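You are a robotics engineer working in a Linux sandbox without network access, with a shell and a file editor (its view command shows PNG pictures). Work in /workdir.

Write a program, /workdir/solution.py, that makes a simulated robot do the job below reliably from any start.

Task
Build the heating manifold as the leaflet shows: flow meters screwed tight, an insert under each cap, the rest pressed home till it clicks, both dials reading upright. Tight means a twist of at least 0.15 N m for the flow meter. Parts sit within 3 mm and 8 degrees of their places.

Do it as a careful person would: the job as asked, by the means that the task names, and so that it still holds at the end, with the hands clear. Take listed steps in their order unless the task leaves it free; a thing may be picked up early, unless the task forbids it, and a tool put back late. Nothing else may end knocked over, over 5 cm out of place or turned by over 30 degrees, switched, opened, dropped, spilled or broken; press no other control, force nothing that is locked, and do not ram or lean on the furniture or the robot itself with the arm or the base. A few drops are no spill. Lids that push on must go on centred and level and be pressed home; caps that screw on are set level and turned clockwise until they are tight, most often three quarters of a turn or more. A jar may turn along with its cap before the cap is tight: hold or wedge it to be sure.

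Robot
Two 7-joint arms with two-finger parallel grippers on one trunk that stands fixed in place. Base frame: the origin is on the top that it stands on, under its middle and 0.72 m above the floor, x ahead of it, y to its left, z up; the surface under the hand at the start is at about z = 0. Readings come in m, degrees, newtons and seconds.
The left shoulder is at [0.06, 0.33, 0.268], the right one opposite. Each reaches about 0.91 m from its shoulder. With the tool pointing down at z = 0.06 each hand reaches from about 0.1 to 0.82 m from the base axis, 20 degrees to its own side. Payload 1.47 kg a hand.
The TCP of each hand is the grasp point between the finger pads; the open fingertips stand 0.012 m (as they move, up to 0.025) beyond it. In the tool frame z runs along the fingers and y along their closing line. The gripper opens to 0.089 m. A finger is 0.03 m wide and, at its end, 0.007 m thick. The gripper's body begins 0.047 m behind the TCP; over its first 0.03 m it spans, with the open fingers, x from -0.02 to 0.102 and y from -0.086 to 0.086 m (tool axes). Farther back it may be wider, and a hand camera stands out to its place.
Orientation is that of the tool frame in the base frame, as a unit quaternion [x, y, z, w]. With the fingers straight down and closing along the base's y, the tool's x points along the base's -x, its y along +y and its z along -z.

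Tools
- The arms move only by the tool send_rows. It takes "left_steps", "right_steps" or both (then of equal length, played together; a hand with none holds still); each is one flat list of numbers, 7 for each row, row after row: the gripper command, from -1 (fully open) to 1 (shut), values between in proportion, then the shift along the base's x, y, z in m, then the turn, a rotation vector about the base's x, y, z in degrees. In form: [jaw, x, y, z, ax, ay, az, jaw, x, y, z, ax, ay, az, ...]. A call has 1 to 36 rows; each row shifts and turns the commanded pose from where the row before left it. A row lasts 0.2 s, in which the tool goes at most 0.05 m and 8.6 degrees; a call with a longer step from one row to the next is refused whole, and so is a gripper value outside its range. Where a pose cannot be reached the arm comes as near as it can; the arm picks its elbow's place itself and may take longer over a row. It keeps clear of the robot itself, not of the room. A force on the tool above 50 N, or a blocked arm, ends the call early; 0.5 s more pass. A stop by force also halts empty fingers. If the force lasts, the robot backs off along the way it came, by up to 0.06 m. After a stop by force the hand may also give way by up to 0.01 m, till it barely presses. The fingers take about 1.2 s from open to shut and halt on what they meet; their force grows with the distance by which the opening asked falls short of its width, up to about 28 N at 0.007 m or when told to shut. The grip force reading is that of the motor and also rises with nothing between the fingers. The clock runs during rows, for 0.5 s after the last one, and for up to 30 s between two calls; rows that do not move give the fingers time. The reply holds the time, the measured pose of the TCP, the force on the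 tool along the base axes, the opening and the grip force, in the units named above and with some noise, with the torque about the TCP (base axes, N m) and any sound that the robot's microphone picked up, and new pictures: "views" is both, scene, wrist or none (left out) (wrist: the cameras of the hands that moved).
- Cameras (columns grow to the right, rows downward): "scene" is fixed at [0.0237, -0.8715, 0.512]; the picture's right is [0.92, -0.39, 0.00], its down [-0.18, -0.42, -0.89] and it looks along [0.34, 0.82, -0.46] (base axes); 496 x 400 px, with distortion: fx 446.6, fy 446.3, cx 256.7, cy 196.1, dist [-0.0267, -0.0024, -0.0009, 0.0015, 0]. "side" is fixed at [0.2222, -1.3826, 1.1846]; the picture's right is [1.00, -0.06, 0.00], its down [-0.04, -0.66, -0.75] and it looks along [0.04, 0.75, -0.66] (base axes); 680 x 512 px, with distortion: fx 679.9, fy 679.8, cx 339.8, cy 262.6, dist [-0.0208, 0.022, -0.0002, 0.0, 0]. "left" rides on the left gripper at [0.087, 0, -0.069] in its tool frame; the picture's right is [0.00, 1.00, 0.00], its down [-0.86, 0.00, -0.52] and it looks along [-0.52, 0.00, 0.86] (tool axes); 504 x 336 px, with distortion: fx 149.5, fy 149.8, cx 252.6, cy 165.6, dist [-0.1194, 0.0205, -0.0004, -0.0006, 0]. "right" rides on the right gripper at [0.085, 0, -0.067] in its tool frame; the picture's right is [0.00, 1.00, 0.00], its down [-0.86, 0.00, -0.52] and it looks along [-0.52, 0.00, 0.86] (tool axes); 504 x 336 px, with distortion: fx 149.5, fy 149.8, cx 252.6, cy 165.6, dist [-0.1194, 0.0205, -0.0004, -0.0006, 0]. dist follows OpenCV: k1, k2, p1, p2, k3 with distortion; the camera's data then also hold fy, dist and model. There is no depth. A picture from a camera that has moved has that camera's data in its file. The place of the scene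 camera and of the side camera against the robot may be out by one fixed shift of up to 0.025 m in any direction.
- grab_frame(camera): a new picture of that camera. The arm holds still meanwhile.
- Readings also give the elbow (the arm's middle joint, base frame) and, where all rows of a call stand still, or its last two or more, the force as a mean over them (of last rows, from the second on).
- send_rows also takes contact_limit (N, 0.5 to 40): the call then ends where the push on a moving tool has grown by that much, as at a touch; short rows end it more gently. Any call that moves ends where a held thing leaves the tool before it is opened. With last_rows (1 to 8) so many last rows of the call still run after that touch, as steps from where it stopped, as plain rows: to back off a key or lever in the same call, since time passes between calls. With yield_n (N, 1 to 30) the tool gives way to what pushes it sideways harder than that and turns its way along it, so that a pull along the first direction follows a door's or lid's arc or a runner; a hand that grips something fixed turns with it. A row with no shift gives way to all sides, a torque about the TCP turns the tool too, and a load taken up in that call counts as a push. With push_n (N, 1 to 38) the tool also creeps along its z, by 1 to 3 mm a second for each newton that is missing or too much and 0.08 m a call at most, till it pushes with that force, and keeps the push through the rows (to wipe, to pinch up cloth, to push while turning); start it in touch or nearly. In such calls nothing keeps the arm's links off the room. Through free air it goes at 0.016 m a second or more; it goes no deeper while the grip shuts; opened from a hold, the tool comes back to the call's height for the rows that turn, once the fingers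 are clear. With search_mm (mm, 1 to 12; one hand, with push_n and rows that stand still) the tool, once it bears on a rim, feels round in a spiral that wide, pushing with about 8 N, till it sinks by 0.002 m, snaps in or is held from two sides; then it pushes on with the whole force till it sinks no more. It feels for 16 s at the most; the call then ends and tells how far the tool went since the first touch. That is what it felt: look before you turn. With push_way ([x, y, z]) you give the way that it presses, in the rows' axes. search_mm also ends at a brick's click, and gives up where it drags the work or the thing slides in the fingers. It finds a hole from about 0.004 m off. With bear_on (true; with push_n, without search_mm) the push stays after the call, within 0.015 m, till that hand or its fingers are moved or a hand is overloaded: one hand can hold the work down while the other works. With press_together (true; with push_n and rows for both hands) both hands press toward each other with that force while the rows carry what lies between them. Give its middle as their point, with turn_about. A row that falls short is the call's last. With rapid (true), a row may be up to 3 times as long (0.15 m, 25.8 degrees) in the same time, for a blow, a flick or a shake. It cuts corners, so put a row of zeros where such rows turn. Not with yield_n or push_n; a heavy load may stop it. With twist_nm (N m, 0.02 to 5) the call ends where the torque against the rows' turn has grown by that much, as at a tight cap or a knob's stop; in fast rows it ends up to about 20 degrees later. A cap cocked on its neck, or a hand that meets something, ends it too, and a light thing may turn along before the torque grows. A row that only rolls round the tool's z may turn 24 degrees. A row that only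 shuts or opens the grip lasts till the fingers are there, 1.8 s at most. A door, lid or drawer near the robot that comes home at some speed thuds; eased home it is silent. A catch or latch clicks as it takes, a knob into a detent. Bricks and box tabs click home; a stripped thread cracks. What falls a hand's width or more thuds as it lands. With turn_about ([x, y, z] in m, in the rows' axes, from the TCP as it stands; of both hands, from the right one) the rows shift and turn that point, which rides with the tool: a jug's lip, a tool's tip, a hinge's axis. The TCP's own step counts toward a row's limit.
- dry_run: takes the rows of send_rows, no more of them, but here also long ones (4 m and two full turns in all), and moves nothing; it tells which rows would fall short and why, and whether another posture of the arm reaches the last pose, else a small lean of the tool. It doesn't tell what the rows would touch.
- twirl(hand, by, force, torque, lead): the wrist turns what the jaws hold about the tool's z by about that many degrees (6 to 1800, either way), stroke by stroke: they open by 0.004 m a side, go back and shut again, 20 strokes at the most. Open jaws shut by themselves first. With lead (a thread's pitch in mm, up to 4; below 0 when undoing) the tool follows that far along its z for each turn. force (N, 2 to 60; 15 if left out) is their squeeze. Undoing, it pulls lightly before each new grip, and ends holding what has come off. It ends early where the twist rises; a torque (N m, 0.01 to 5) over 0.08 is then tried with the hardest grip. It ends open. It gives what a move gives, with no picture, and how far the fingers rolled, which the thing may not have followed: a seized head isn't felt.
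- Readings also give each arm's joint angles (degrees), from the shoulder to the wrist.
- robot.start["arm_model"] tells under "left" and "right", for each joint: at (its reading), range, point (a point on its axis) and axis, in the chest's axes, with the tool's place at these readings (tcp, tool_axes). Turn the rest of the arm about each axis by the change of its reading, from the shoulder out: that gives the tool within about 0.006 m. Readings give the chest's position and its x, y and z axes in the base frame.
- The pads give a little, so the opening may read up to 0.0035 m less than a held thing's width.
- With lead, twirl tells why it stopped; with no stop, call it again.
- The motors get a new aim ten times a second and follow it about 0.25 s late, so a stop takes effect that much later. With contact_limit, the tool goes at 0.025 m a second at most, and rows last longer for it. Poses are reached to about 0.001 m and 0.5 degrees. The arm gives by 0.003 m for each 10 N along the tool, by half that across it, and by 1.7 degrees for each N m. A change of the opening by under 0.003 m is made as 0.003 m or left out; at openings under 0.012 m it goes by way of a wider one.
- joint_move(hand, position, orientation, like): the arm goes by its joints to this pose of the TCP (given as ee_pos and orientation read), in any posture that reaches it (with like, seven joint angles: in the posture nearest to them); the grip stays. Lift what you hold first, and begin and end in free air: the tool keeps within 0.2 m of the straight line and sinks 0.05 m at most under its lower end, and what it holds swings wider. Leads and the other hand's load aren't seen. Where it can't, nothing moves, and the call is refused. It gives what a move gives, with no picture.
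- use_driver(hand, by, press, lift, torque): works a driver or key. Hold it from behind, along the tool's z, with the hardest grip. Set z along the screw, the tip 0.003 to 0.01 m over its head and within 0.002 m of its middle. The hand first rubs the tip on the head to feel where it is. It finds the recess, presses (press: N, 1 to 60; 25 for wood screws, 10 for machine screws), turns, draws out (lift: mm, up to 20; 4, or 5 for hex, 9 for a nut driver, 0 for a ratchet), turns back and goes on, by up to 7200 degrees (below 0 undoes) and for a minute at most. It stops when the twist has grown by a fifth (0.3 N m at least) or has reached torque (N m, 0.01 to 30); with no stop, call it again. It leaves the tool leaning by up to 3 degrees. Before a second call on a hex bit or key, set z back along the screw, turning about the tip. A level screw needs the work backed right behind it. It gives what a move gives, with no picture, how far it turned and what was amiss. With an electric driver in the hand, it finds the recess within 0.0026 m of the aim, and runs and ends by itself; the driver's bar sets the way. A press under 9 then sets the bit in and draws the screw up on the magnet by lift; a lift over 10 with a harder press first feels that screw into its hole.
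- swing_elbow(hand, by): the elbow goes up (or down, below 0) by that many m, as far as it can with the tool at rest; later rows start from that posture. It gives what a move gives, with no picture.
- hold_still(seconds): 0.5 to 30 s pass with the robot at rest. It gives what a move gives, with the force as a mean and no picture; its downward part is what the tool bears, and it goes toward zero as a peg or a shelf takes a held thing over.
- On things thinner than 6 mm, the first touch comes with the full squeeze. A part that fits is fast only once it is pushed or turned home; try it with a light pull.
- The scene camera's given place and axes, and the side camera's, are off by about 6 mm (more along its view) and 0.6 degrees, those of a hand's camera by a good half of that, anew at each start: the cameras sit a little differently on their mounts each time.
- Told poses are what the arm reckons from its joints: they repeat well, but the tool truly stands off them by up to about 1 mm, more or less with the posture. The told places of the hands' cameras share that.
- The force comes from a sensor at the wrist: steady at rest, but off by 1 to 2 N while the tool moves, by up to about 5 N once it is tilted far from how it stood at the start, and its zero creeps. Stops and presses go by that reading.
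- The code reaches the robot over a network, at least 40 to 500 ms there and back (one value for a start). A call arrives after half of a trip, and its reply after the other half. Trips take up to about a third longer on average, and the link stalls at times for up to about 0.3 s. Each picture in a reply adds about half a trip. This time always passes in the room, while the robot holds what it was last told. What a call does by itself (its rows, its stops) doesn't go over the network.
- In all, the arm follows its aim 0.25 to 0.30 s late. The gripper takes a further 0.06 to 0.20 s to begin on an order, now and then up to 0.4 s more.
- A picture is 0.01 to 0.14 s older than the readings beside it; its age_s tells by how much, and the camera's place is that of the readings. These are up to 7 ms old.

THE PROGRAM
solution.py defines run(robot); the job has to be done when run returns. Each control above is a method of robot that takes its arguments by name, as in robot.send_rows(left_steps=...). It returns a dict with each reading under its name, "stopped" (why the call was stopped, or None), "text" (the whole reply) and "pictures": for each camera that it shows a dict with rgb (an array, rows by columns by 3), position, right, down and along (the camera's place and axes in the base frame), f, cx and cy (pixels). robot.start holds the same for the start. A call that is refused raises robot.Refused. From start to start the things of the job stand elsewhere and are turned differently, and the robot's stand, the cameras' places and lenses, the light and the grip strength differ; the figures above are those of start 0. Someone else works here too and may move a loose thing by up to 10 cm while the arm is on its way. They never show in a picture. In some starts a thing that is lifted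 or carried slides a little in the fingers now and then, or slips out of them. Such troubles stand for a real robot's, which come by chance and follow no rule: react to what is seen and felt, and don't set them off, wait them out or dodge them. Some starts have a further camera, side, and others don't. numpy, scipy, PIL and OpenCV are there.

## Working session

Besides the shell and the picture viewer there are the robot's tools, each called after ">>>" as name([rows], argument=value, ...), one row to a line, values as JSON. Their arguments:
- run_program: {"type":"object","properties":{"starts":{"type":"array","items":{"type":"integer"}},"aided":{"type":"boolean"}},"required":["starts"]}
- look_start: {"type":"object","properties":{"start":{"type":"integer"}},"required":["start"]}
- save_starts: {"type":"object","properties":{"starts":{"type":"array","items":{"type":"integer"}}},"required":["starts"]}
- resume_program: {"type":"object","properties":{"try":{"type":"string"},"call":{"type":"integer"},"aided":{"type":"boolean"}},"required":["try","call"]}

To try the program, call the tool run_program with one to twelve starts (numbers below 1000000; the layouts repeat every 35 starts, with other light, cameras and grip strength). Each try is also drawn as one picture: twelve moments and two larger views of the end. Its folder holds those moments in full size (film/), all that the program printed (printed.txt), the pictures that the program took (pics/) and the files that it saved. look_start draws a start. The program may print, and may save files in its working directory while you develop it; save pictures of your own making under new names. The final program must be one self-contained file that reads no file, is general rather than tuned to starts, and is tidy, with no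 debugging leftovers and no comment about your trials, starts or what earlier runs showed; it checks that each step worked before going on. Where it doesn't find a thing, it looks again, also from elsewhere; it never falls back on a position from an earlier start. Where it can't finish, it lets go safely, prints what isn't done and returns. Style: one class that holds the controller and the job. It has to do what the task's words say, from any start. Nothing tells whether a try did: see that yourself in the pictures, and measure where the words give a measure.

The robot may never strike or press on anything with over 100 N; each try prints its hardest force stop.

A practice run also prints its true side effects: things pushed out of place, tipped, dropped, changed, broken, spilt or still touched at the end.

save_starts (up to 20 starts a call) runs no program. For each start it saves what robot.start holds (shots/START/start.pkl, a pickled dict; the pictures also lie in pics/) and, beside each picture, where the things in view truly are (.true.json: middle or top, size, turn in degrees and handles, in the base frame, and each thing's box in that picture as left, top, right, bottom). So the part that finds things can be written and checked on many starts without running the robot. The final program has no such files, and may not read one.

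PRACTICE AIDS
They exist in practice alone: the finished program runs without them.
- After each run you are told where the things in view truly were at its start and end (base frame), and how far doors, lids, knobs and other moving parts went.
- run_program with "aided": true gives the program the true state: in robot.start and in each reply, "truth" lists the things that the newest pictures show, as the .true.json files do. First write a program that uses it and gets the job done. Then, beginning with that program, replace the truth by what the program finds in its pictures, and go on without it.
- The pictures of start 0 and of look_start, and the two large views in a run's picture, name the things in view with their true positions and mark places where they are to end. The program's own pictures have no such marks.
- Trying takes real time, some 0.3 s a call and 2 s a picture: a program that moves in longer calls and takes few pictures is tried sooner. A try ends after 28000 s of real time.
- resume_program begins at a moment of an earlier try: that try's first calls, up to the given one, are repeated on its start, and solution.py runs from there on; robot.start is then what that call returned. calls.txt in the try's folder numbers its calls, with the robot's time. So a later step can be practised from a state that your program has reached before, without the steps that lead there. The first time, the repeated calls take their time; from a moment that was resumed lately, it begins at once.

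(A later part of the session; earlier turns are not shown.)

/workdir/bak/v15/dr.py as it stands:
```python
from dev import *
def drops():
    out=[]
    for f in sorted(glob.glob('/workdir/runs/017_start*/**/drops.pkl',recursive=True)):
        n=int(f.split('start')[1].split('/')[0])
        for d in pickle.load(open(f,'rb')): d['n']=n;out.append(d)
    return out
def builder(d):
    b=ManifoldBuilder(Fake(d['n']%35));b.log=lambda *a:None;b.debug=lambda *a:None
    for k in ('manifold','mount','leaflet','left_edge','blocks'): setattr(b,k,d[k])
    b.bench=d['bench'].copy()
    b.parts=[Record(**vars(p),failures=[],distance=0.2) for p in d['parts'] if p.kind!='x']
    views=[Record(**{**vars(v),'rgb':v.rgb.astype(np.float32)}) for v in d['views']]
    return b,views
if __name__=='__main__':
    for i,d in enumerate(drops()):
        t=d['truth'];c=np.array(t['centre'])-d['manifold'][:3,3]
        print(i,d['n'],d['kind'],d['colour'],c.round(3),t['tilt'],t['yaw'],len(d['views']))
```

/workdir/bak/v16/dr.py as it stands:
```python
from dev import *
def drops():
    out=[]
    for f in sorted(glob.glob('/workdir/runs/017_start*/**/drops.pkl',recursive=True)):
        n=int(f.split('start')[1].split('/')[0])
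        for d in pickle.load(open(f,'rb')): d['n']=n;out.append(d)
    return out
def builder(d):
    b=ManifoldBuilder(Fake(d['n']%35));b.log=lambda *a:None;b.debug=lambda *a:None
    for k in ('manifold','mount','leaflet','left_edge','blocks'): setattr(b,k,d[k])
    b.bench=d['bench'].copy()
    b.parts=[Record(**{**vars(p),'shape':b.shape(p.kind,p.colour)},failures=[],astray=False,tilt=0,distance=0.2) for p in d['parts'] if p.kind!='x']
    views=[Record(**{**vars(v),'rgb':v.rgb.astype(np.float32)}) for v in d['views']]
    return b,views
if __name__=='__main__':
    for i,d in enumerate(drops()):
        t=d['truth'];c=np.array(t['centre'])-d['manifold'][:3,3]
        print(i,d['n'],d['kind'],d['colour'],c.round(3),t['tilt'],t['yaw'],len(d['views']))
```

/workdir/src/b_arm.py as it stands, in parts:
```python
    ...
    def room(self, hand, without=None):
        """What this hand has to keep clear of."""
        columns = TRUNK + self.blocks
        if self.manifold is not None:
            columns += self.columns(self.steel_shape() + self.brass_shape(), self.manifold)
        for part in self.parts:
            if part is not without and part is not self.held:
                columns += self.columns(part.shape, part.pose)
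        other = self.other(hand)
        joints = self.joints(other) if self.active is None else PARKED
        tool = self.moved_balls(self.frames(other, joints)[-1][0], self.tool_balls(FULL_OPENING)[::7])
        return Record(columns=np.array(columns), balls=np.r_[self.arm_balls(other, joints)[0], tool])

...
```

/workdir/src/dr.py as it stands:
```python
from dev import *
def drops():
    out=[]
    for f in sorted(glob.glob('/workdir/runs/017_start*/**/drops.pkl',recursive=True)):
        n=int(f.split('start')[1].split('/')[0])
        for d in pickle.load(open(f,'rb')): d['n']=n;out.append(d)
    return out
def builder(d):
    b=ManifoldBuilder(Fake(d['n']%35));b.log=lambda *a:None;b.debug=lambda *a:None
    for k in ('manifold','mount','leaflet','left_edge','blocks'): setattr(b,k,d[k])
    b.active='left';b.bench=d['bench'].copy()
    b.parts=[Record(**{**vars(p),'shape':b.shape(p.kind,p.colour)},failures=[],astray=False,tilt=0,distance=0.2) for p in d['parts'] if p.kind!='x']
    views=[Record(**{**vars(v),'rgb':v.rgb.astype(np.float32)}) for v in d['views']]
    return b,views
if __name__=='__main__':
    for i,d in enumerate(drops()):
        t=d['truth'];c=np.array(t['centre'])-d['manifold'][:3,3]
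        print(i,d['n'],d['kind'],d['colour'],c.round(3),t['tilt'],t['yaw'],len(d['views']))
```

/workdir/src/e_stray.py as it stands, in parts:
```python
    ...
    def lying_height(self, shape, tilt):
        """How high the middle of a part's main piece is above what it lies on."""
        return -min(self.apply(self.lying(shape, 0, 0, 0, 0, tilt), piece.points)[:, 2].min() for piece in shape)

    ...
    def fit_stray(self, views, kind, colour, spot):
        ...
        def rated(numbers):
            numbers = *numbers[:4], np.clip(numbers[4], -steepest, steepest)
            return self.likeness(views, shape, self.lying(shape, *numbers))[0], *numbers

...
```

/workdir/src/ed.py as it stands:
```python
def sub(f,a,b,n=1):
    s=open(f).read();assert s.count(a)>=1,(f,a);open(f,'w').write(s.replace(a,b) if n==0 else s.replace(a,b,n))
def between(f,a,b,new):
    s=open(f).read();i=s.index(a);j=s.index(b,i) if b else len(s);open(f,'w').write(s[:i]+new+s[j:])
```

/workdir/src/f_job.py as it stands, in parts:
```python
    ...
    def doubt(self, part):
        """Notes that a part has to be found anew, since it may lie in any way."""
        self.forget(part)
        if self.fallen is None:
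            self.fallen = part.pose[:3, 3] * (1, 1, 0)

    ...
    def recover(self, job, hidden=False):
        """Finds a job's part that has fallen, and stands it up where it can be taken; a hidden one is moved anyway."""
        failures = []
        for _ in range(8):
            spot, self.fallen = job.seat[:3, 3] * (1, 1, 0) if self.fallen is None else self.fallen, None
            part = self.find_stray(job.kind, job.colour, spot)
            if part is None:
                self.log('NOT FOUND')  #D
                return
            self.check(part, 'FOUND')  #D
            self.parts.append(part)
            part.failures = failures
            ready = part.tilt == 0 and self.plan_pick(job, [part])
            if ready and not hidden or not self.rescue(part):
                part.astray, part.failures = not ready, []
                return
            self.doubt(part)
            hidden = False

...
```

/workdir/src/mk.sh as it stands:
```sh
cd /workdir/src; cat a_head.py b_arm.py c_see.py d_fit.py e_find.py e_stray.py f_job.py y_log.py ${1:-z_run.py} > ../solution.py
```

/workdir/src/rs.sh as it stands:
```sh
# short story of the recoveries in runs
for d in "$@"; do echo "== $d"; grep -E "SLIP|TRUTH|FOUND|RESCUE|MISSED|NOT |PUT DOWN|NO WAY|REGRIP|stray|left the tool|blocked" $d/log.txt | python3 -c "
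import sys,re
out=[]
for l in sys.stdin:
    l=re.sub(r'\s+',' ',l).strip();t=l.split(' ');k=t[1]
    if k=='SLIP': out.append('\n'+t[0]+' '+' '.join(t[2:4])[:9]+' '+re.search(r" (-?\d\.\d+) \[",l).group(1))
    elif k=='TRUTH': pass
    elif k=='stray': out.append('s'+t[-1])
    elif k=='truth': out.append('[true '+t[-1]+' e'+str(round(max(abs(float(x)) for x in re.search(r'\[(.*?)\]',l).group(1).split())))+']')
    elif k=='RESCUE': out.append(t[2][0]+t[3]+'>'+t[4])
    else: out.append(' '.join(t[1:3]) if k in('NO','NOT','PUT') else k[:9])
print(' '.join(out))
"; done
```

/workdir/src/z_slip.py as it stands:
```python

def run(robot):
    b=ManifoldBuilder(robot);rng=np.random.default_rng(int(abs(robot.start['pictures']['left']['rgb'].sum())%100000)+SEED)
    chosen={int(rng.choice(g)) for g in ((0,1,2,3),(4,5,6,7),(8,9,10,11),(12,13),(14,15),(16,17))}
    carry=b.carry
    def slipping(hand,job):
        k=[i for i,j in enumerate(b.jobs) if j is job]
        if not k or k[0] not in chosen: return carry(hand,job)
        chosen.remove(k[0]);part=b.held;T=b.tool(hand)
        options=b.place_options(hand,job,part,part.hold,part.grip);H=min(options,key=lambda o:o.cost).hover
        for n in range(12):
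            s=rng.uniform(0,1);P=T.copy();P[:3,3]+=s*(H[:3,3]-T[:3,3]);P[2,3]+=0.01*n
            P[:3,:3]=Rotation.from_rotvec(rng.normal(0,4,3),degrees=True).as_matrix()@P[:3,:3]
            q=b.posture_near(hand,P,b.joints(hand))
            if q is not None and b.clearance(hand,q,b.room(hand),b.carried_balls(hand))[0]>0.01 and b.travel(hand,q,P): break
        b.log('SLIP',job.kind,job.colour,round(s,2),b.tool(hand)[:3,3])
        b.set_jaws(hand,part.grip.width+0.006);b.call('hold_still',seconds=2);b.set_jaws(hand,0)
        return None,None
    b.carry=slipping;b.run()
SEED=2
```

>>> run_program(starts=[3,13], aided=true)

```text
start 3: the program ran to its end; ended at 1233 s after 545 calls; force stops 0; side effects: none; picture: runs/039_start3/film.png
truly, at the start (base frame, m): valve insert middle [0.175, 0.675, 0.024], turned -83.0 degrees; valve insert middle [0.181, 0.621, 0.024], turned -83.0 degrees; valve insert middle [0.188, 0.566, 0.024], turned -83.0 degrees; valve insert middle [0.194, 0.511, 0.024], turned -83.0 degrees; flow meter middle [0.234, 0.682, 0.044], turned -83.0 degrees; blue valve cap middle [0.174, -0.057, 0.015], turned -57.0 degrees; flow meter middle [0.241, 0.628, 0.044], turned -83.0 degrees; blue valve cap middle [0.191, 0.038, 0.015], turned -61.0 degrees; flow meter middle [0.247, 0.573, 0.044], turned -83.0 degrees; blue valve cap middle [0.31, -0.096, 0.015], turned -94.0 degrees; flow meter middle [0.254, 0.519, 0.044], turned -83.0 degrees; blue valve cap middle [0.285, -0.011, 0.015], turned -88.0 degrees; air vent middle [0.335, -0.173, 0.043], turned -99.0 degrees; red thermometer middle [0.274, -0.163, 0.023], turned -99.0 degrees; red handle middle [0.358, -0.036, 0.01], turned -78.0 degrees; air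 vent middle [0.323, -0.244, 0.043], turned -99.0 degrees
truly, at the end (base frame, m): valve insert middle [0.258, 0.18, 0.083], turned -53.0 degrees; valve insert middle [0.258, 0.125, 0.083], turned -29.0 degrees; valve insert middle [0.258, 0.235, 0.083], turned -173.0 degrees; valve insert middle [0.284, 0.243, 0.011], turned -57.0 degrees; flow meter middle [0.388, 0.235, 0.097], turned -141.0 degrees; blue valve cap middle [0.174, -0.057, 0.015], turned -57.0 degrees; flow meter middle [0.388, 0.18, 0.097], turned -171.0 degrees; blue valve cap middle [0.191, 0.038, 0.015], turned -61.0 degrees; flow meter middle [0.388, 0.125, 0.097], turned -173.0 degrees; blue valve cap middle [0.31, -0.096, 0.015], turned -94.0 degrees; flow meter middle [0.388, 0.29, 0.097], turned -141.0 degrees; blue valve cap middle [0.285, -0.011, 0.015], turned -88.0 degrees; air vent middle [0.335, -0.173, 0.043], turned -99.0 degrees; red thermometer middle [0.274, -0.163, 0.023], turned -99.0 degrees; red handle middle [0.358, -0.036, 0.01], turned -78.0 degrees; air vent middle [0.323, -0.244, 0.043], turned -99.0 degrees
Not done: valve insert on the near bar, port 4

start 13: the program ran to its end; ended at 1479 s after 676 calls; force stops 0; side effects: none; picture: runs/039_start13/film.png
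truly, at the start (base frame, m): valve insert middle [0.19, 0.669, 0.024], turned -124.0 degrees; valve insert middle [0.16, 0.624, 0.024], turned -124.0 degrees; valve insert middle [0.129, 0.578, 0.024], turned -124.0 degrees; valve insert middle [0.098, 0.532, 0.024], turned -124.0 degrees; flow meter middle [0.24, 0.636, 0.044], turned -124.0 degrees; blue valve cap middle [0.168, 0.135, 0.015], turned -94.0 degrees; flow meter middle [0.209, 0.59, 0.044], turned -124.0 degrees; blue valve cap middle [0.305, 0.148, 0.015], turned -89.0 degrees; flow meter middle [0.179, 0.545, 0.044], turned -124.0 degrees; blue valve cap middle [0.384, -0.023, 0.015], turned -89.0 degrees; flow meter middle [0.148, 0.499, 0.044], turned -124.0 degrees; blue valve cap middle [0.176, 0.069, 0.015], turned -53.0 degrees; air vent middle [0.297, -0.052, 0.043], turned -74.0 degrees; red thermometer middle [0.237, -0.069, 0.023], turned -74.0 degrees; red handle middle [0.366, 0.093, 0.01], turned -105.0 degrees; air vent middle [0.317, -0.121, 0.043], turned -74.0 degrees
truly, at the end (base frame, m): valve insert middle [0.258, 0.225, 0.083], turned 76.0 degrees; valve insert middle [0.14, 0.348, 0.011], turned 127.0 degrees; valve insert middle [0.258, 0.28, 0.083], turned 40.0 degrees; valve insert middle [0.258, 0.335, 0.083], turned 162.0 degrees; flow meter middle [0.388, 0.225, 0.097], turned 164.0 degrees; blue valve cap middle [0.168, 0.135, 0.015], turned -94.0 degrees; flow meter middle [0.388, 0.28, 0.097], turned 164.0 degrees; blue valve cap middle [0.305, 0.148, 0.015], turned -89.0 degrees; flow meter middle [0.388, 0.335, 0.097], turned 178.0 degrees; blue valve cap middle [0.384, -0.023, 0.015], turned -89.0 degrees; flow meter middle [0.388, 0.39, 0.097], turned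 11.0 degrees; blue valve cap middle [0.176, 0.069, 0.015], turned -53.0 degrees; air vent middle [0.297, -0.052, 0.043], turned -74.0 degrees; red thermometer middle [0.237, -0.069, 0.023], turned -74.0 degrees; red handle middle [0.366, 0.093, 0.01], turned -105.0 degrees; air vent middle [0.317, -0.121, 0.043], turned -74.0 degrees
Not done: valve insert on the near bar, port 4
```

```bash
cd /workdir/src; sh rs.sh ../runs/039_start3 ../runs/039_start13
```

```text
rs.sh: line 7: syntax error near unexpected token `('
rs.sh: line 7: `    if k=='SLIP': out.append('\n'+t[0]+' '+' '.join(t[2:4])[:9]+' '+re.search(r" (-?\d\.\d+) \[",l).group(1))'
```

```bash
cd /workdir/src; for d in ../runs/039_start3 ../runs/039_start13; do echo == $d; grep -E "SLIP|TRUTH|FOUND|RESCUE|MISSED|NOT |PUT DOWN|NO WAY|REGRIP|JOB|left the tool|blocked|LOST" $d/log.txt | cut -c1-190 | sed -n '5,200p'; done
```

```text
== ../runs/039_start3
496.6 JOB valve insert None
519.7 SLIP valve insert None -0.02 [0.2368 0.1612 0.149 ]
524.8 LOST valve insert
524.8 TRUTH [('valve insert', [0.175, 0.675, 0.024], 0), ('valve insert', [0.173, 0.07, 0.011], 78), ('valve insert', [0.188, 0.566, 0.024], 0), ('valve insert', [0.194, 0.511, 0.024], 0)]
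531.8 truth FOUND valve insert err [-0.7 -0.1 -0.5] yaw 68.6 -89.0 tilt 78
531.8 RESCUE right 78 0 (180, -15, -0.005, 0.001) 133 [ 0.2429 -0.0726  0.    ] [ 82.4   6.    0.  135.2 -21.5  44.5 -60. ]
567.3 truth FOUND valve insert err [-0.2  0.4 -0.5] yaw -204.7 -42.0 tilt 0
594.9 JOB valve insert None
618.8 SLIP valve insert None 0.03 [0.2879 0.4238 0.1489]
624.1 LOST valve insert
624.1 TRUTH [('valve insert', [0.32, 0.417, 0.011], 78), ('valve insert', [0.258, 0.125, 0.083], 0), ('valve insert', [0.188, 0.566, 0.024], 0), ('valve insert', [0.194, 0.511, 0.024], 0)]
630.9 truth FOUND valve insert err [ 0.7 -0.  -0.5] yaw 83.2 -99.0 tilt 78
630.9 RESCUE left 78 0 (180, -15, 0.005, 0.001) 184 [0.3824 0.5475 0.    ] [ -34.2   -7.4   -0.   150.6 -156.   -27.5  -61.5]
679.9 truth FOUND valve insert err [-0.7 -1.4 -0.5] yaw -105.5 22.0 tilt 0
710.0 JOB valve insert None
730.5 SLIP valve insert None 0.03 [0.2852 0.1997 0.1519]
735.6 LOST valve insert
735.6 TRUTH [('valve insert', [0.258, 0.18, 0.083], 0), ('valve insert', [0.258, 0.125, 0.083], 0), ('valve insert', [0.188, 0.566, 0.024], 0), ('valve insert', [0.284, 0.243, 0.011], 79)]
741.5 truth FOUND valve insert err [-1.2  3.1 -9. ] yaw -247.9 -57.0 tilt 79
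741.5 NO RESCUE
846.1 JOB valve insert None
1038.4 NOT FOUND
1038.4 JOB valve insert None
1229.4 NOT FOUND
== ../runs/039_start13
527.0 JOB valve insert None
548.5 SLIP valve insert None 0.03 [0.2832 0.3508 0.1489]
553.5 LOST valve insert
553.5 TRUTH [('valve insert', [0.319, 0.361, 0.011], 78), ('valve insert', [0.16, 0.625, 0.024], 0), ('valve insert', [0.13, 0.579, 0.024], 0), ('valve insert', [0.099, 0.533, 0.024], 0)]
560.3 truth FOUND valve insert err [ 0.2  0.5 -0.5] yaw -64.2 -82.0 tilt 78
560.3 RESCUE left 78 78 (4, 0, np.float64(-0.0024999999999999988), 0.008) 22 [0.36   0.6481 0.0108] [  -7.5  -26.    -0.   168.6   -1.5   37.4 -156. ]
597.7 truth FOUND valve insert err [0.5 1.3 0.5] yaw -120.0 -134.0 tilt 79
597.7 RESCUE left 78 0 (180, -15, 0, 0.004) 113 [0.3829 0.6481 0.    ] [-37.8  11.9  -0.  127.3 -19.3  48.3 -54. ]
625.8 truth FOUND valve insert err [ 0.2  1.1 -0.5] yaw -142.1 151.0 tilt 0
657.7 JOB valve insert None
679.3 SLIP valve insert None -0.02 [0.2422 0.2376 0.1521]
684.4 LOST valve insert
684.4 TRUTH [('valve insert', [0.258, 0.225, 0.083], 0), ('valve insert', [0.16, 0.625, 0.024], 0), ('valve insert', [0.16, 0.299, 0.011], 78), ('valve insert', [0.099, 0.533, 0.024], 0)]
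697.5 truth FOUND valve insert err [ 0.2 -0.1 -0.5] yaw -122.3 147.0 tilt 78
697.5 RESCUE left 78 78 (152, -15, np.float64(0.0), 0.001) 172 [0.36   0.6481 0.0108] [ -66.1   30.3  116.7  163.   145.4  -54.  -156. ]
731.2 NO WAY left [ -90.6   37.1  130.1  156.   125.6  -81.1 -139.7] [ -66.1   30.3  116.7  163.   145.4  -54.  -156. ]
752.7 truth FOUND valve insert err [-0.2 -0.7 -0.5] yaw -121.0 147.0 tilt 78
752.7 RESCUE left 78 78 (76, 15, np.float64(0.0025000000000000022), 0.004) 209 [0.36   0.6481 0.0108] [ -23.   -12.7    9.5  163.1 -165.6  -43.2   19.5]
787.0 NO WAY left [  -9.9  -40.3   12.4  147.5 -150.1  -74.8   12.1] [ -23.   -12.7    9.5  163.1 -165.6  -43.2   19.5]
806.2 truth FOUND valve insert err [ 0.1 -0.2 -0.5] yaw -120.0 147.0 tilt 78
806.2 RESCUE right 78 78 (210, -8, np.float64(-0.019999999999999997), 0.001) 194 [0.2609 0.0479 0.0108] [76.4 43.3  0.  78.   7.8 61.  72. ]
845.1 truth FOUND valve insert err [ 0.9 -1.1  5.3] yaw -15.0 -71.0 tilt 79
845.1 RESCUE right 126 78 (180, -15, 0, 0.001) 67 [0.2609 0.0479 0.0108] [ 62.1  17.5   0.  117.1  -3.9  60.1 -10.5]
873.6 truth FOUND valve insert err [ 0.   1.  -0.5] yaw -128.3 -176.0 tilt 78
873.6 RESCUE right 78 0 (180, -15, 0, 0.001) 133 [0.2838 0.0479 0.    ] [ 50.4   5.4   0.  136.3  23.5  41.   70.5]
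884.2     send_rows r [0.298  0.023  0.0773] [ 49   7   2 137  24  39  70]  F [-1.1, 0.5, -0.5] w 0.0 {'stopped': 'the held thing left the tool'}
884.2 LOST valve insert
884.2 TRUTH [('valve insert', [0.258, 0.225, 0.083], 0), ('valve insert', [0.16, 0.625, 0.024], 0), ('valve insert', [0.31, 0.019, 0.011], 78), ('valve insert', [0.099, 0.533, 0.024], 0)]
890.1 truth FOUND valve insert err [ 0.5 -0.4 -0.5] yaw -136.2 115.0 tilt 78
890.1 RESCUE left 78 0 (180, -15, 0.005, 0.004) 328 [0.2838 0.0479 0.    ] [ 50.5  11.   -0.  126.5   1.9  57.4   3. ]
922.6 truth FOUND valve insert err [-0.   1.3 -0.5] yaw -109.7 -5.0 tilt 0
958.3 JOB valve insert None
976.9 SLIP valve insert None -0.02 [0.2393 0.3862 0.1515]
982.5 LOST valve insert
982.5 TRUTH [('valve insert', [0.258, 0.225, 0.083], 0), ('valve insert', [0.14, 0.348, 0.011], 78), ('valve insert', [0.258, 0.28, 0.083], 0), ('valve insert', [0.099, 0.533, 0.024], 0)]
988.8 truth FOUND valve insert err [-3.  -1.  -0.5] yaw -253.5 127.0 tilt 78
988.8 NO RESCUE
1085.5 JOB valve insert None
1280.6 NOT FOUND
1280.6 JOB valve insert None
1475.8 NOT FOUND
```

```bash
cd /workdir/src; awk '$1>735 && $1<850' ../runs/039_start3/log.txt | grep -vE "send_rows|joint_move" | cut -c1-220 | head -30; echo; awk '$1>982 && $1<990' ../runs/039_start13/log.txt | grep -vE "send_rows|joint_move" | cut -c1-220 | head; ls ../runs/039_start3/pics | wc -l; grep -n "view " ../runs/039_start3/log.txt | awk -F'[: ]' '{print NR, $2}' | awk '$2>735 && $2<745'
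```

```text
735.6 LOST valve insert
735.6 view left
735.6 TRUTH [('valve insert', [0.258, 0.18, 0.083], 0), ('valve insert', [0.258, 0.125, 0.083], 0), ('valve insert', [0.188, 0.566, 0.024], 0), ('valve insert', [0.284, 0.243, 0.011], 79)]
736.9 view left
736.9 patch [0.2904 0.2418 0.02  ] 0.44
738.5 view left
741.5 view left
741.5 stray valve insert [0.2885 0.2464 0.0118] [ 68.8 126. ] 401 [ 0.2786  0.2443 -0.0016] [202.1 128.2] 465 0.62
741.5 truth FOUND valve insert err [-1.2  3.1 -9. ] yaw -247.9 -57.0 tilt 79
741.5 NO RESCUE
760.8 view left
762.4 view left
764.3 view left
767.2 view left
769.1 view left
777.2 view right
785.7 view left
788.3 view left
790.3 view left
793.8 view left
797.3 view left
797.3 marks -10.0 1.16 0.69
799.9 view left
805.5 view left
811.8 view right
811.8 new air vent None [ 0.3348 -0.1721  0.014 ] 0.83 41
811.8 plan left valve insert [0.1883 0.5651 0.006 ] (0.022, -120, -15, 0) 115 [-61.1 -15.4  -0.  152.5   0.3  57.9  -1.5]
821.4 view left
821.4 truth hover valve insert err [-1.  -1.1 -0.5] yaw -90.0 -83.0 tilt 0
826.4 view left

982.5 LOST valve insert
982.5 view left
982.5 TRUTH [('valve insert', [0.258, 0.225, 0.083], 0), ('valve insert', [0.14, 0.348, 0.011], 78), ('valve insert', [0.258, 0.28, 0.083], 0), ('valve insert', [0.099, 0.533, 0.024], 0)]
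984.3 view left
984.3 patch [0.149  0.3482 0.02  ] 0.53
986.0 view left
988.8 view left
988.8 stray valve insert [0.1315 0.3454 0.0117] [196.5  78. ] 223 [0.1315 0.3454 0.0117] [196.5  78. ] 223 1.02
988.8 truth FOUND valve insert err [-3.  -1.  -0.5] yaw -253.5 127.0 tilt 78
988.8 NO RESCUE
346
56 735.6
57 736.9
58 738.5
59 741.5
```

```bash
cd /workdir/src; cat t_st.py; ls -la ../w/*.pkl ../w/*.txt
```

```text
from dr import *
D=drops();ims=[]
idx=[int(a) for a in sys.argv[1:] if a.isdigit()] or range(len(D))
def prep(i):
    d=D[i];b,views=builder(d);t=d['truth']
    for e in D[:i]:
        if e['n']==d['n'] and e['truth']['centre'][2]>0 and np.linalg.norm(np.array(e['truth']['centre'])-t['centre'])>0.02:
            sh=b.shape(e['kind'],e['colour']);b.parts.append(Record(kind='x',shape=[b.disc(c,0.021+0.0001*k,-0.012,0.012) for k,c in enumerate([sh[0].colour])],pose=b.pose(*e['truth']['centre']),fitted=True))
    for v in views: b.note_evidence(v,b.shape(d['kind'],d['colour']))
    return d,b,views,t
if __name__=='__main__':
  for i in idx:
    if D[i]['truth']['centre'][2]<0: continue
    d,b,views,t=prep(i);c=np.array(t['centre']);sh=b.shape(d['kind'],d['colour']);t0=time.time()
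    wide=[]
    for v in views[:2]:
        s=[(round(np.linalg.norm(p[:2]-c[:2])*1000),round(float(b.best),1)) for p in b.stray_spots([v],v.tool[:3,3],0.25,[0.02])]
        wide.append(' '.join(f'{"*" if a<25 else ""}{x}' for a,x in s))
    close=views[-2:];spot=next(b.stray_spots(close,c+(0.005,-0.005,0),0.04,np.arange(0.01,0.11,0.008)),None)
    p=None if spot is None else b.fit_stray(close,d['kind'],d['colour'],spot)
    out=''
    if p:
        mid=b.apply(p.pose,(0,0,t['size'][2]/2));plain,odd,_,share=b.info
        out=f"tilt {p.tilt:.0f}/{t['tilt']} err {((mid-c)*1000).round().astype(int)} sh {share:.2f} odd {odd[0]/plain[0]:.2f} 2nd {_[-2][0]/plain[0]:.2f}"
    if not p or len(idx)<=12 or abs(p.tilt-t['tilt'])>15 or share<0.42 or np.abs(mid-c).max()>0.004 or _[-2][0]/plain[0]>0.9 or '*' not in ''.join(wide): print(i,d['kind'][:5],'|'.join(wide),'::',out,flush=True)
    if len(idx)<=12:
        for v in close:
            ims.append(draw(b,v,[([Record(**{**vars(q),'traced':True}) for q in p.shape],p.pose)] if p else [],c,half=36,sc=3.1));cv2.putText(ims[-1],str(i),(2,12),0,.45,(255,255,0),1)
            u=b.project(v,c).astype(int);e=v.evidence[HUES[sh[0].colour]]
            ims.append(cv2.warpAffine((127+127*e).astype(np.uint8),np.float32([[3.1,0,-(u[0]-36)*3.1],[0,3.1,-(u[1]-36)*3.1]]),ims[-1].shape[:2]))
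  if ims: sheet(ims,8)
-rw-r--r-- 1 agent agent     46981 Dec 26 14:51 ../w/all.txt
-rw-r--r-- 1 agent agent        14 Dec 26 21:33 ../w/c.txt
-rw-r--r-- 1 agent agent  68272009 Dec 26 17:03 ../w/dials.pkl
-rw-r--r-- 1 agent agent       788 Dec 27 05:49 ../w/e1.txt
-rw-r--r-- 1 agent agent       793 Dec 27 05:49 ../w/e2.txt
-rw-r--r-- 1 agent agent      1672 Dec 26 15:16 ../w/man.pkl
-rw-r--r-- 1 agent agent    411064 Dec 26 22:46 ../w/nr_021_18_1333.pkl
-rw-r--r-- 1 agent agent    447181 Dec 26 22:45 ../w/nr_021_1_686.pkl
-rw-r--r-- 1 agent agent    440405 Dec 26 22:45 ../w/nr_021_4_662.pkl
-rw-r--r-- 1 agent agent    392273 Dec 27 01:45 ../w/nr_027_84_1822.pkl
-rw-r--r-- 1 agent agent       843 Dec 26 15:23 ../w/par0.pkl
-rw-r--r-- 1 agent agent      2770 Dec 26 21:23 ../w/res2.txt
-rw-r--r-- 1 agent agent      3168 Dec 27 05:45 ../w/res_new.txt
-rw-r--r-- 1 agent agent      3111 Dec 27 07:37 ../w/res_new2.txt
-rw-r--r-- 1 agent agent      2723 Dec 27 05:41 ../w/res_old.txt
-rw-r--r-- 1 agent agent 370186865 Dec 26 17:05 ../w/set.pkl
-rw-r--r-- 1 agent agent     19125 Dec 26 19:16 ../w/strays.pkl
-rw-r--r-- 1 agent agent       573 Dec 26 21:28 ../w/sv.txt
-rw-r--r-- 1 agent agent     88719 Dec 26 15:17 ../w/truth.pkl
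```

```bash
cd /workdir/src; sh mk.sh; time python t_st.py > ../w/st_old.txt; python - <<'E'
from ed import sub
sub('e_stray.py','''            numbers = *numbers[:4], np.clip(numbers[4], -steepest, steepest)
''','''            x, y, z, yaw, tilt = *numbers[:4], np.clip(numbers[4], -steepest, steepest)
            numbers = x, y, max(z, self.lying_height(shape, tilt)), yaw, tilt
''')
E
sh mk.sh; time python t_st.py > ../w/st_new.txt; cat ../w/st_old.txt; echo; cat ../w/st_new.txt
```

```text
12 handl *0.4|*0.5 :: tilt 180/180 err [ 0  0 -1] sh 0.38 odd 1.00 2nd 0.93
20 valve *0.5|*0.5 :: tilt 78/59 err [ 1 -1  1] sh 0.44 odd 1.11 2nd 0.87
22 flow  *0.8|*0.8 :: tilt 0/0 err [ 0 -1 -7] sh 1.24 odd 12.66 2nd 0.58
28 air v 0.7 *0.4|0.8 *0.5 0.3 :: tilt 90/90 err [0 0 0] sh 0.38 odd 1.07 2nd 0.07
30 cap *0.6 0.6 0.5|0.7 *0.7 0.5 :: tilt 180/180 err [-39 -46  -1] sh 1.62 odd 1.00 2nd -0.08
33 valve *0.4|*0.5 :: tilt 78/79 err [0 0 0] sh 0.34 odd 1.02 2nd 0.75
35 valve | :: tilt 126/126 err [-1 -2  0] sh 0.37 odd 1.01 2nd 0.95
43 cap *0.9 0.6|*0.9 0.6 :: tilt 90/90 err [0 1 0] sh 0.91 odd 1.05 2nd 0.97
44 cap *0.9 0.6|*0.9 :: tilt 0/0 err [1 1 0] sh 1.00 odd 1.00 2nd 0.92
46 valve *0.4|*0.4 :: tilt 78/78 err [ 1  1 -1] sh 0.56 odd 1.00 2nd 0.91
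49 flow  |*0.5 :: tilt 90/91 err [1 0 1] sh 0.36 odd 1.01 2nd -0.87

12 handl *0.4|*0.5 :: tilt 180/180 err [ 0  0 -1] sh 0.38 odd 1.00 2nd 0.93
20 valve *0.5|*0.5 :: tilt 78/59 err [ 1 -1  1] sh 0.44 odd 1.11 2nd 0.87
22 flow  *0.8|*0.8 :: tilt 0/0 err [ 0 -1 -7] sh 1.24 odd 12.66 2nd 0.58
28 air v 0.7 *0.4|0.8 *0.5 0.3 :: tilt 90/90 err [0 0 0] sh 0.38 odd 1.01 2nd 0.07
30 cap *0.6 0.6 0.5|0.7 *0.7 0.5 :: tilt 180/180 err [-39 -46  -1] sh 1.62 odd 1.00 2nd -0.08
33 valve *0.4|*0.5 :: tilt 78/79 err [0 0 0] sh 0.34 odd 1.05 2nd 0.75
35 valve | :: tilt 126/126 err [-1 -2  0] sh 0.37 odd 1.01 2nd 0.95
43 cap *0.9 0.6|*0.9 0.6 :: tilt 90/90 err [0 1 0] sh 0.91 odd 1.05 2nd 0.97
44 cap *0.9 0.6|*0.9 :: tilt 0/0 err [1 1 0] sh 1.00 odd 1.01 2nd 0.92
46 valve *0.4|*0.4 :: tilt 78/78 err [ 1  1 -1] sh 0.56 odd 1.00 2nd 0.91
49 flow  |*0.5 :: tilt 90/91 err [1 0 1] sh 0.36 odd 1.03 2nd -0.87
real	1m31.686s
user	1m29.668s
sys	0m0.575s

real	1m37.123s
user	1m36.561s
sys	0m0.322s
```

```bash
cd /workdir/src; python - <<'E'
from ed import sub
sub('f_job.py','''        failures = []
        for _ in range(8):
            spot, self.fallen''','''        for part in self.parts:
            if part.astray and (part.kind, part.colour) == (job.kind, job.colour):
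                self.doubt(part)
        failures = []
        for _ in range(8):
            spot, self.fallen''')
E
grep -n "astray" e_find.py d_fit.py b_arm.py a_head.py; sed -i 's/^SEED=2/SEED=5/' z_slip.py; sh mk.sh z_slip.py; python -c "import ast;ast.parse(open('../solution.py').read())"
```

```text
e_find.py:89:        return Record(kind=kind, colour=colour, shape=shape, pose=pose, tilt=0, fitted=False, astray=False, share=share,
e_find.py:134:        return [part for part in self.parts if not (part.fitted or part.astray or part is self.held)
e_find.py:145:        for stray in (part for part in self.parts if part.astray):
```

>>> run_program(starts=[3,22,28], aided=true)

```text
start 3: the program ran to its end; ended at 1625 s after 779 calls; force stops 0; side effects: none; picture: runs/040_start3/film.png
truly, at the start (base frame, m): valve insert middle [0.175, 0.675, 0.024], turned -83.0 degrees; valve insert middle [0.181, 0.621, 0.024], turned -83.0 degrees; valve insert middle [0.188, 0.566, 0.024], turned -83.0 degrees; valve insert middle [0.194, 0.511, 0.024], turned -83.0 degrees; flow meter middle [0.234, 0.682, 0.044], turned -83.0 degrees; blue valve cap middle [0.174, -0.057, 0.015], turned -57.0 degrees; flow meter middle [0.241, 0.628, 0.044], turned -83.0 degrees; blue valve cap middle [0.191, 0.038, 0.015], turned -61.0 degrees; flow meter middle [0.247, 0.573, 0.044], turned -83.0 degrees; blue valve cap middle [0.31, -0.096, 0.015], turned -94.0 degrees; flow meter middle [0.254, 0.519, 0.044], turned -83.0 degrees; blue valve cap middle [0.285, -0.011, 0.015], turned -88.0 degrees; air vent middle [0.335, -0.173, 0.043], turned -99.0 degrees; red thermometer middle [0.274, -0.163, 0.023], turned -99.0 degrees; red handle middle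 [0.358, -0.036, 0.01], turned -78.0 degrees; air vent middle [0.323, -0.244, 0.043], turned -99.0 degrees
truly, at the end (base frame, m): valve insert middle [0.258, 0.18, 0.083], turned 156.0 degrees; valve insert middle [0.258, 0.125, 0.083], turned 172.0 degrees; valve insert middle [0.258, 0.29, 0.083], turned -159.0 degrees; flow meter middle [0.388, 0.235, 0.097], turned -142.0 degrees; blue valve cap middle [0.258, 0.18, 0.09], turned -27.0 degrees; flow meter middle [0.388, 0.18, 0.097], turned -170.0 degrees; blue valve cap middle [0.258, 0.235, 0.09], turned -16.0 degrees; flow meter middle [0.388, 0.125, 0.097], turned -169.0 degrees; blue valve cap middle [0.258, 0.29, 0.09], turned 95.0 degrees; flow meter middle [0.388, 0.29, 0.097], turned 115.0 degrees; blue valve cap middle [0.258, 0.125, 0.09], turned -87.0 degrees; air vent middle [0.388, 0.062, 0.094], turned 26.0 degrees; red thermometer middle [0.388, 0.352, 0.082], turned -89.0 degrees; red handle middle [0.388, 0.415, 0.081], turned -89.0 degrees; air vent middle [0.258, 0.062, 0.094], turned -84.0 degrees; blue thermometer middle [0.258, 0.352, 0.082], turned -90.0 degrees

start 22: the program ran to its end; ended at 2338 s after 1184 calls; force stops 0; side effects: none; picture: runs/040_start22/film.png
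truly, at the start (base frame, m): valve insert middle [0.203, 0.443, 0.024], turned -73.0 degrees; valve insert middle [0.22, 0.39, 0.024], turned -73.0 degrees; valve insert middle [0.236, 0.338, 0.024], turned -73.0 degrees; valve insert middle [0.253, 0.285, 0.024], turned -73.0 degrees; flow meter middle [0.26, 0.461, 0.044], turned -73.0 degrees; blue valve cap middle [0.145, -0.277, 0.015], turned -84.0 degrees; flow meter middle [0.277, 0.408, 0.044], turned -73.0 degrees; blue valve cap middle [0.203, -0.276, 0.015], turned -94.0 degrees; flow meter middle [0.293, 0.356, 0.044], turned -73.0 degrees; blue valve cap middle [0.207, -0.342, 0.015], turned -60.0 degrees; flow meter middle [0.31, 0.303, 0.044], turned -73.0 degrees; blue valve cap middle [0.315, -0.301, 0.015], turned -62.0 degrees; air vent middle [0.244, -0.426, 0.043], turned -103.0 degrees; red thermometer middle [0.184, -0.412, 0.023], turned -103.0 degrees; red handle middle [0.436, -0.219, 0.01], turned -109.0 degrees; air vent middle [0.228, -0.496, 0.043], turned -103.0 degrees
truly, at the end (base frame, m): valve insert middle [0.258, 0.04, 0.083], turned -161.0 degrees; valve insert middle [0.258, -0.015, 0.083], turned 62.0 degrees; valve insert middle [0.258, -0.07, 0.083], turned -117.0 degrees; valve insert middle [0.258, -0.125, 0.083], turned 145.0 degrees; flow meter middle [0.388, -0.07, 0.097], turned -175.0 degrees; blue valve cap middle [0.258, 0.04, 0.09], turned -84.0 degrees; flow meter middle [0.388, 0.04, 0.097], turned 40.0 degrees; blue valve cap middle [0.258, -0.125, 0.09], turned -79.0 degrees; flow meter middle [0.388, -0.015, 0.097], turned -145.0 degrees; blue valve cap middle [0.258, -0.015, 0.09], turned -76.0 degrees; flow meter middle [0.388, -0.125, 0.097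], turned -135.0 degrees; blue valve cap middle [0.258, -0.07, 0.09], turned -77.0 degrees; air vent middle [0.388, -0.188, 0.094], turned -59.0 degrees; red thermometer middle [0.388, 0.102, 0.082], turned -90.0 degrees; red handle middle [0.388, 0.165, 0.081], turned -90.0 degrees; air vent middle [0.211, -0.332, 0.015], turned -146.0 degrees
Not done: air vent on the near bar

start 28: the program ran to its end; ended at 2018 s after 1045 calls; force stops 1, the hardest at 50 N; side effects: none; picture: runs/040_start28/film.png
truly, at the start (base frame, m): valve insert middle [0.22, 0.59, 0.024], turned -126.0 degrees; valve insert middle [0.187, 0.546, 0.024], turned -126.0 degrees; valve insert middle [0.155, 0.501, 0.024], turned -126.0 degrees; valve insert middle [0.122, 0.457, 0.024], turned -126.0 degrees; flow meter middle [0.268, 0.554, 0.044], turned -126.0 degrees; blue valve cap middle [0.17, -0.134, 0.015], turned -92.0 degrees; flow meter middle [0.236, 0.51, 0.044], turned -126.0 degrees; blue valve cap middle [0.114, 0.011, 0.015], turned -80.0 degrees; flow meter middle [0.203, 0.466, 0.044], turned -126.0 degrees; blue valve cap middle [0.338, -0.191, 0.015], turned -117.0 degrees; flow meter middle [0.17, 0.421, 0.044], turned -126.0 degrees; blue valve cap middle [0.264, -0.103, 0.015], turned -63.0 degrees; air vent middle [0.413, -0.274, 0.043], turned -75.0 degrees; red thermometer middle [0.354, -0.291, 0.023], turned -75.0 degrees; red handle middle [0.441, -0.067, 0.01], turned -109.0 degrees; air vent middle [0.433, -0.344, 0.043], turned -75.0 degrees
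truly, at the end (base frame, m): valve insert middle [0.258, 0.025, 0.083], turned 131.0 degrees; valve insert middle [0.258, 0.08, 0.083], turned 128.0 degrees; valve insert middle [0.258, 0.19, 0.083], turned -97.0 degrees; flow meter middle [0.388, 0.025, 0.097], turned 11.0 degrees; blue valve cap middle [0.258, 0.025, 0.09], turned -79.0 degrees; flow meter middle [0.388, 0.08, 0.097], turned 161.0 degrees; blue valve cap middle [0.258, 0.19, 0.09], turned -20.0 degrees; flow meter middle [0.388, 0.19, 0.097], turned 27.0 degrees; blue valve cap middle [0.258, 0.135, 0.09], turned -101.0 degrees; flow meter middle [0.388, 0.135, 0.097], turned 26.0 degrees; blue valve cap middle [0.258, 0.08, 0.09], turned -49.0 degrees; air vent middle [0.258, -0.038, 0.094], turned -108.0 degrees; red thermometer middle [0.388, 0.252, 0.082], turned -90.0 degrees; red handle middle [0.388, 0.315, 0.081], turned -90.0 degrees; air vent middle [0.388, -0.038, 0.094], turned -29.0 degrees; blue thermometer middle [0.258, 0.252, 0.082], turned -88.0 degrees
Not done: air vent on the near bar
```

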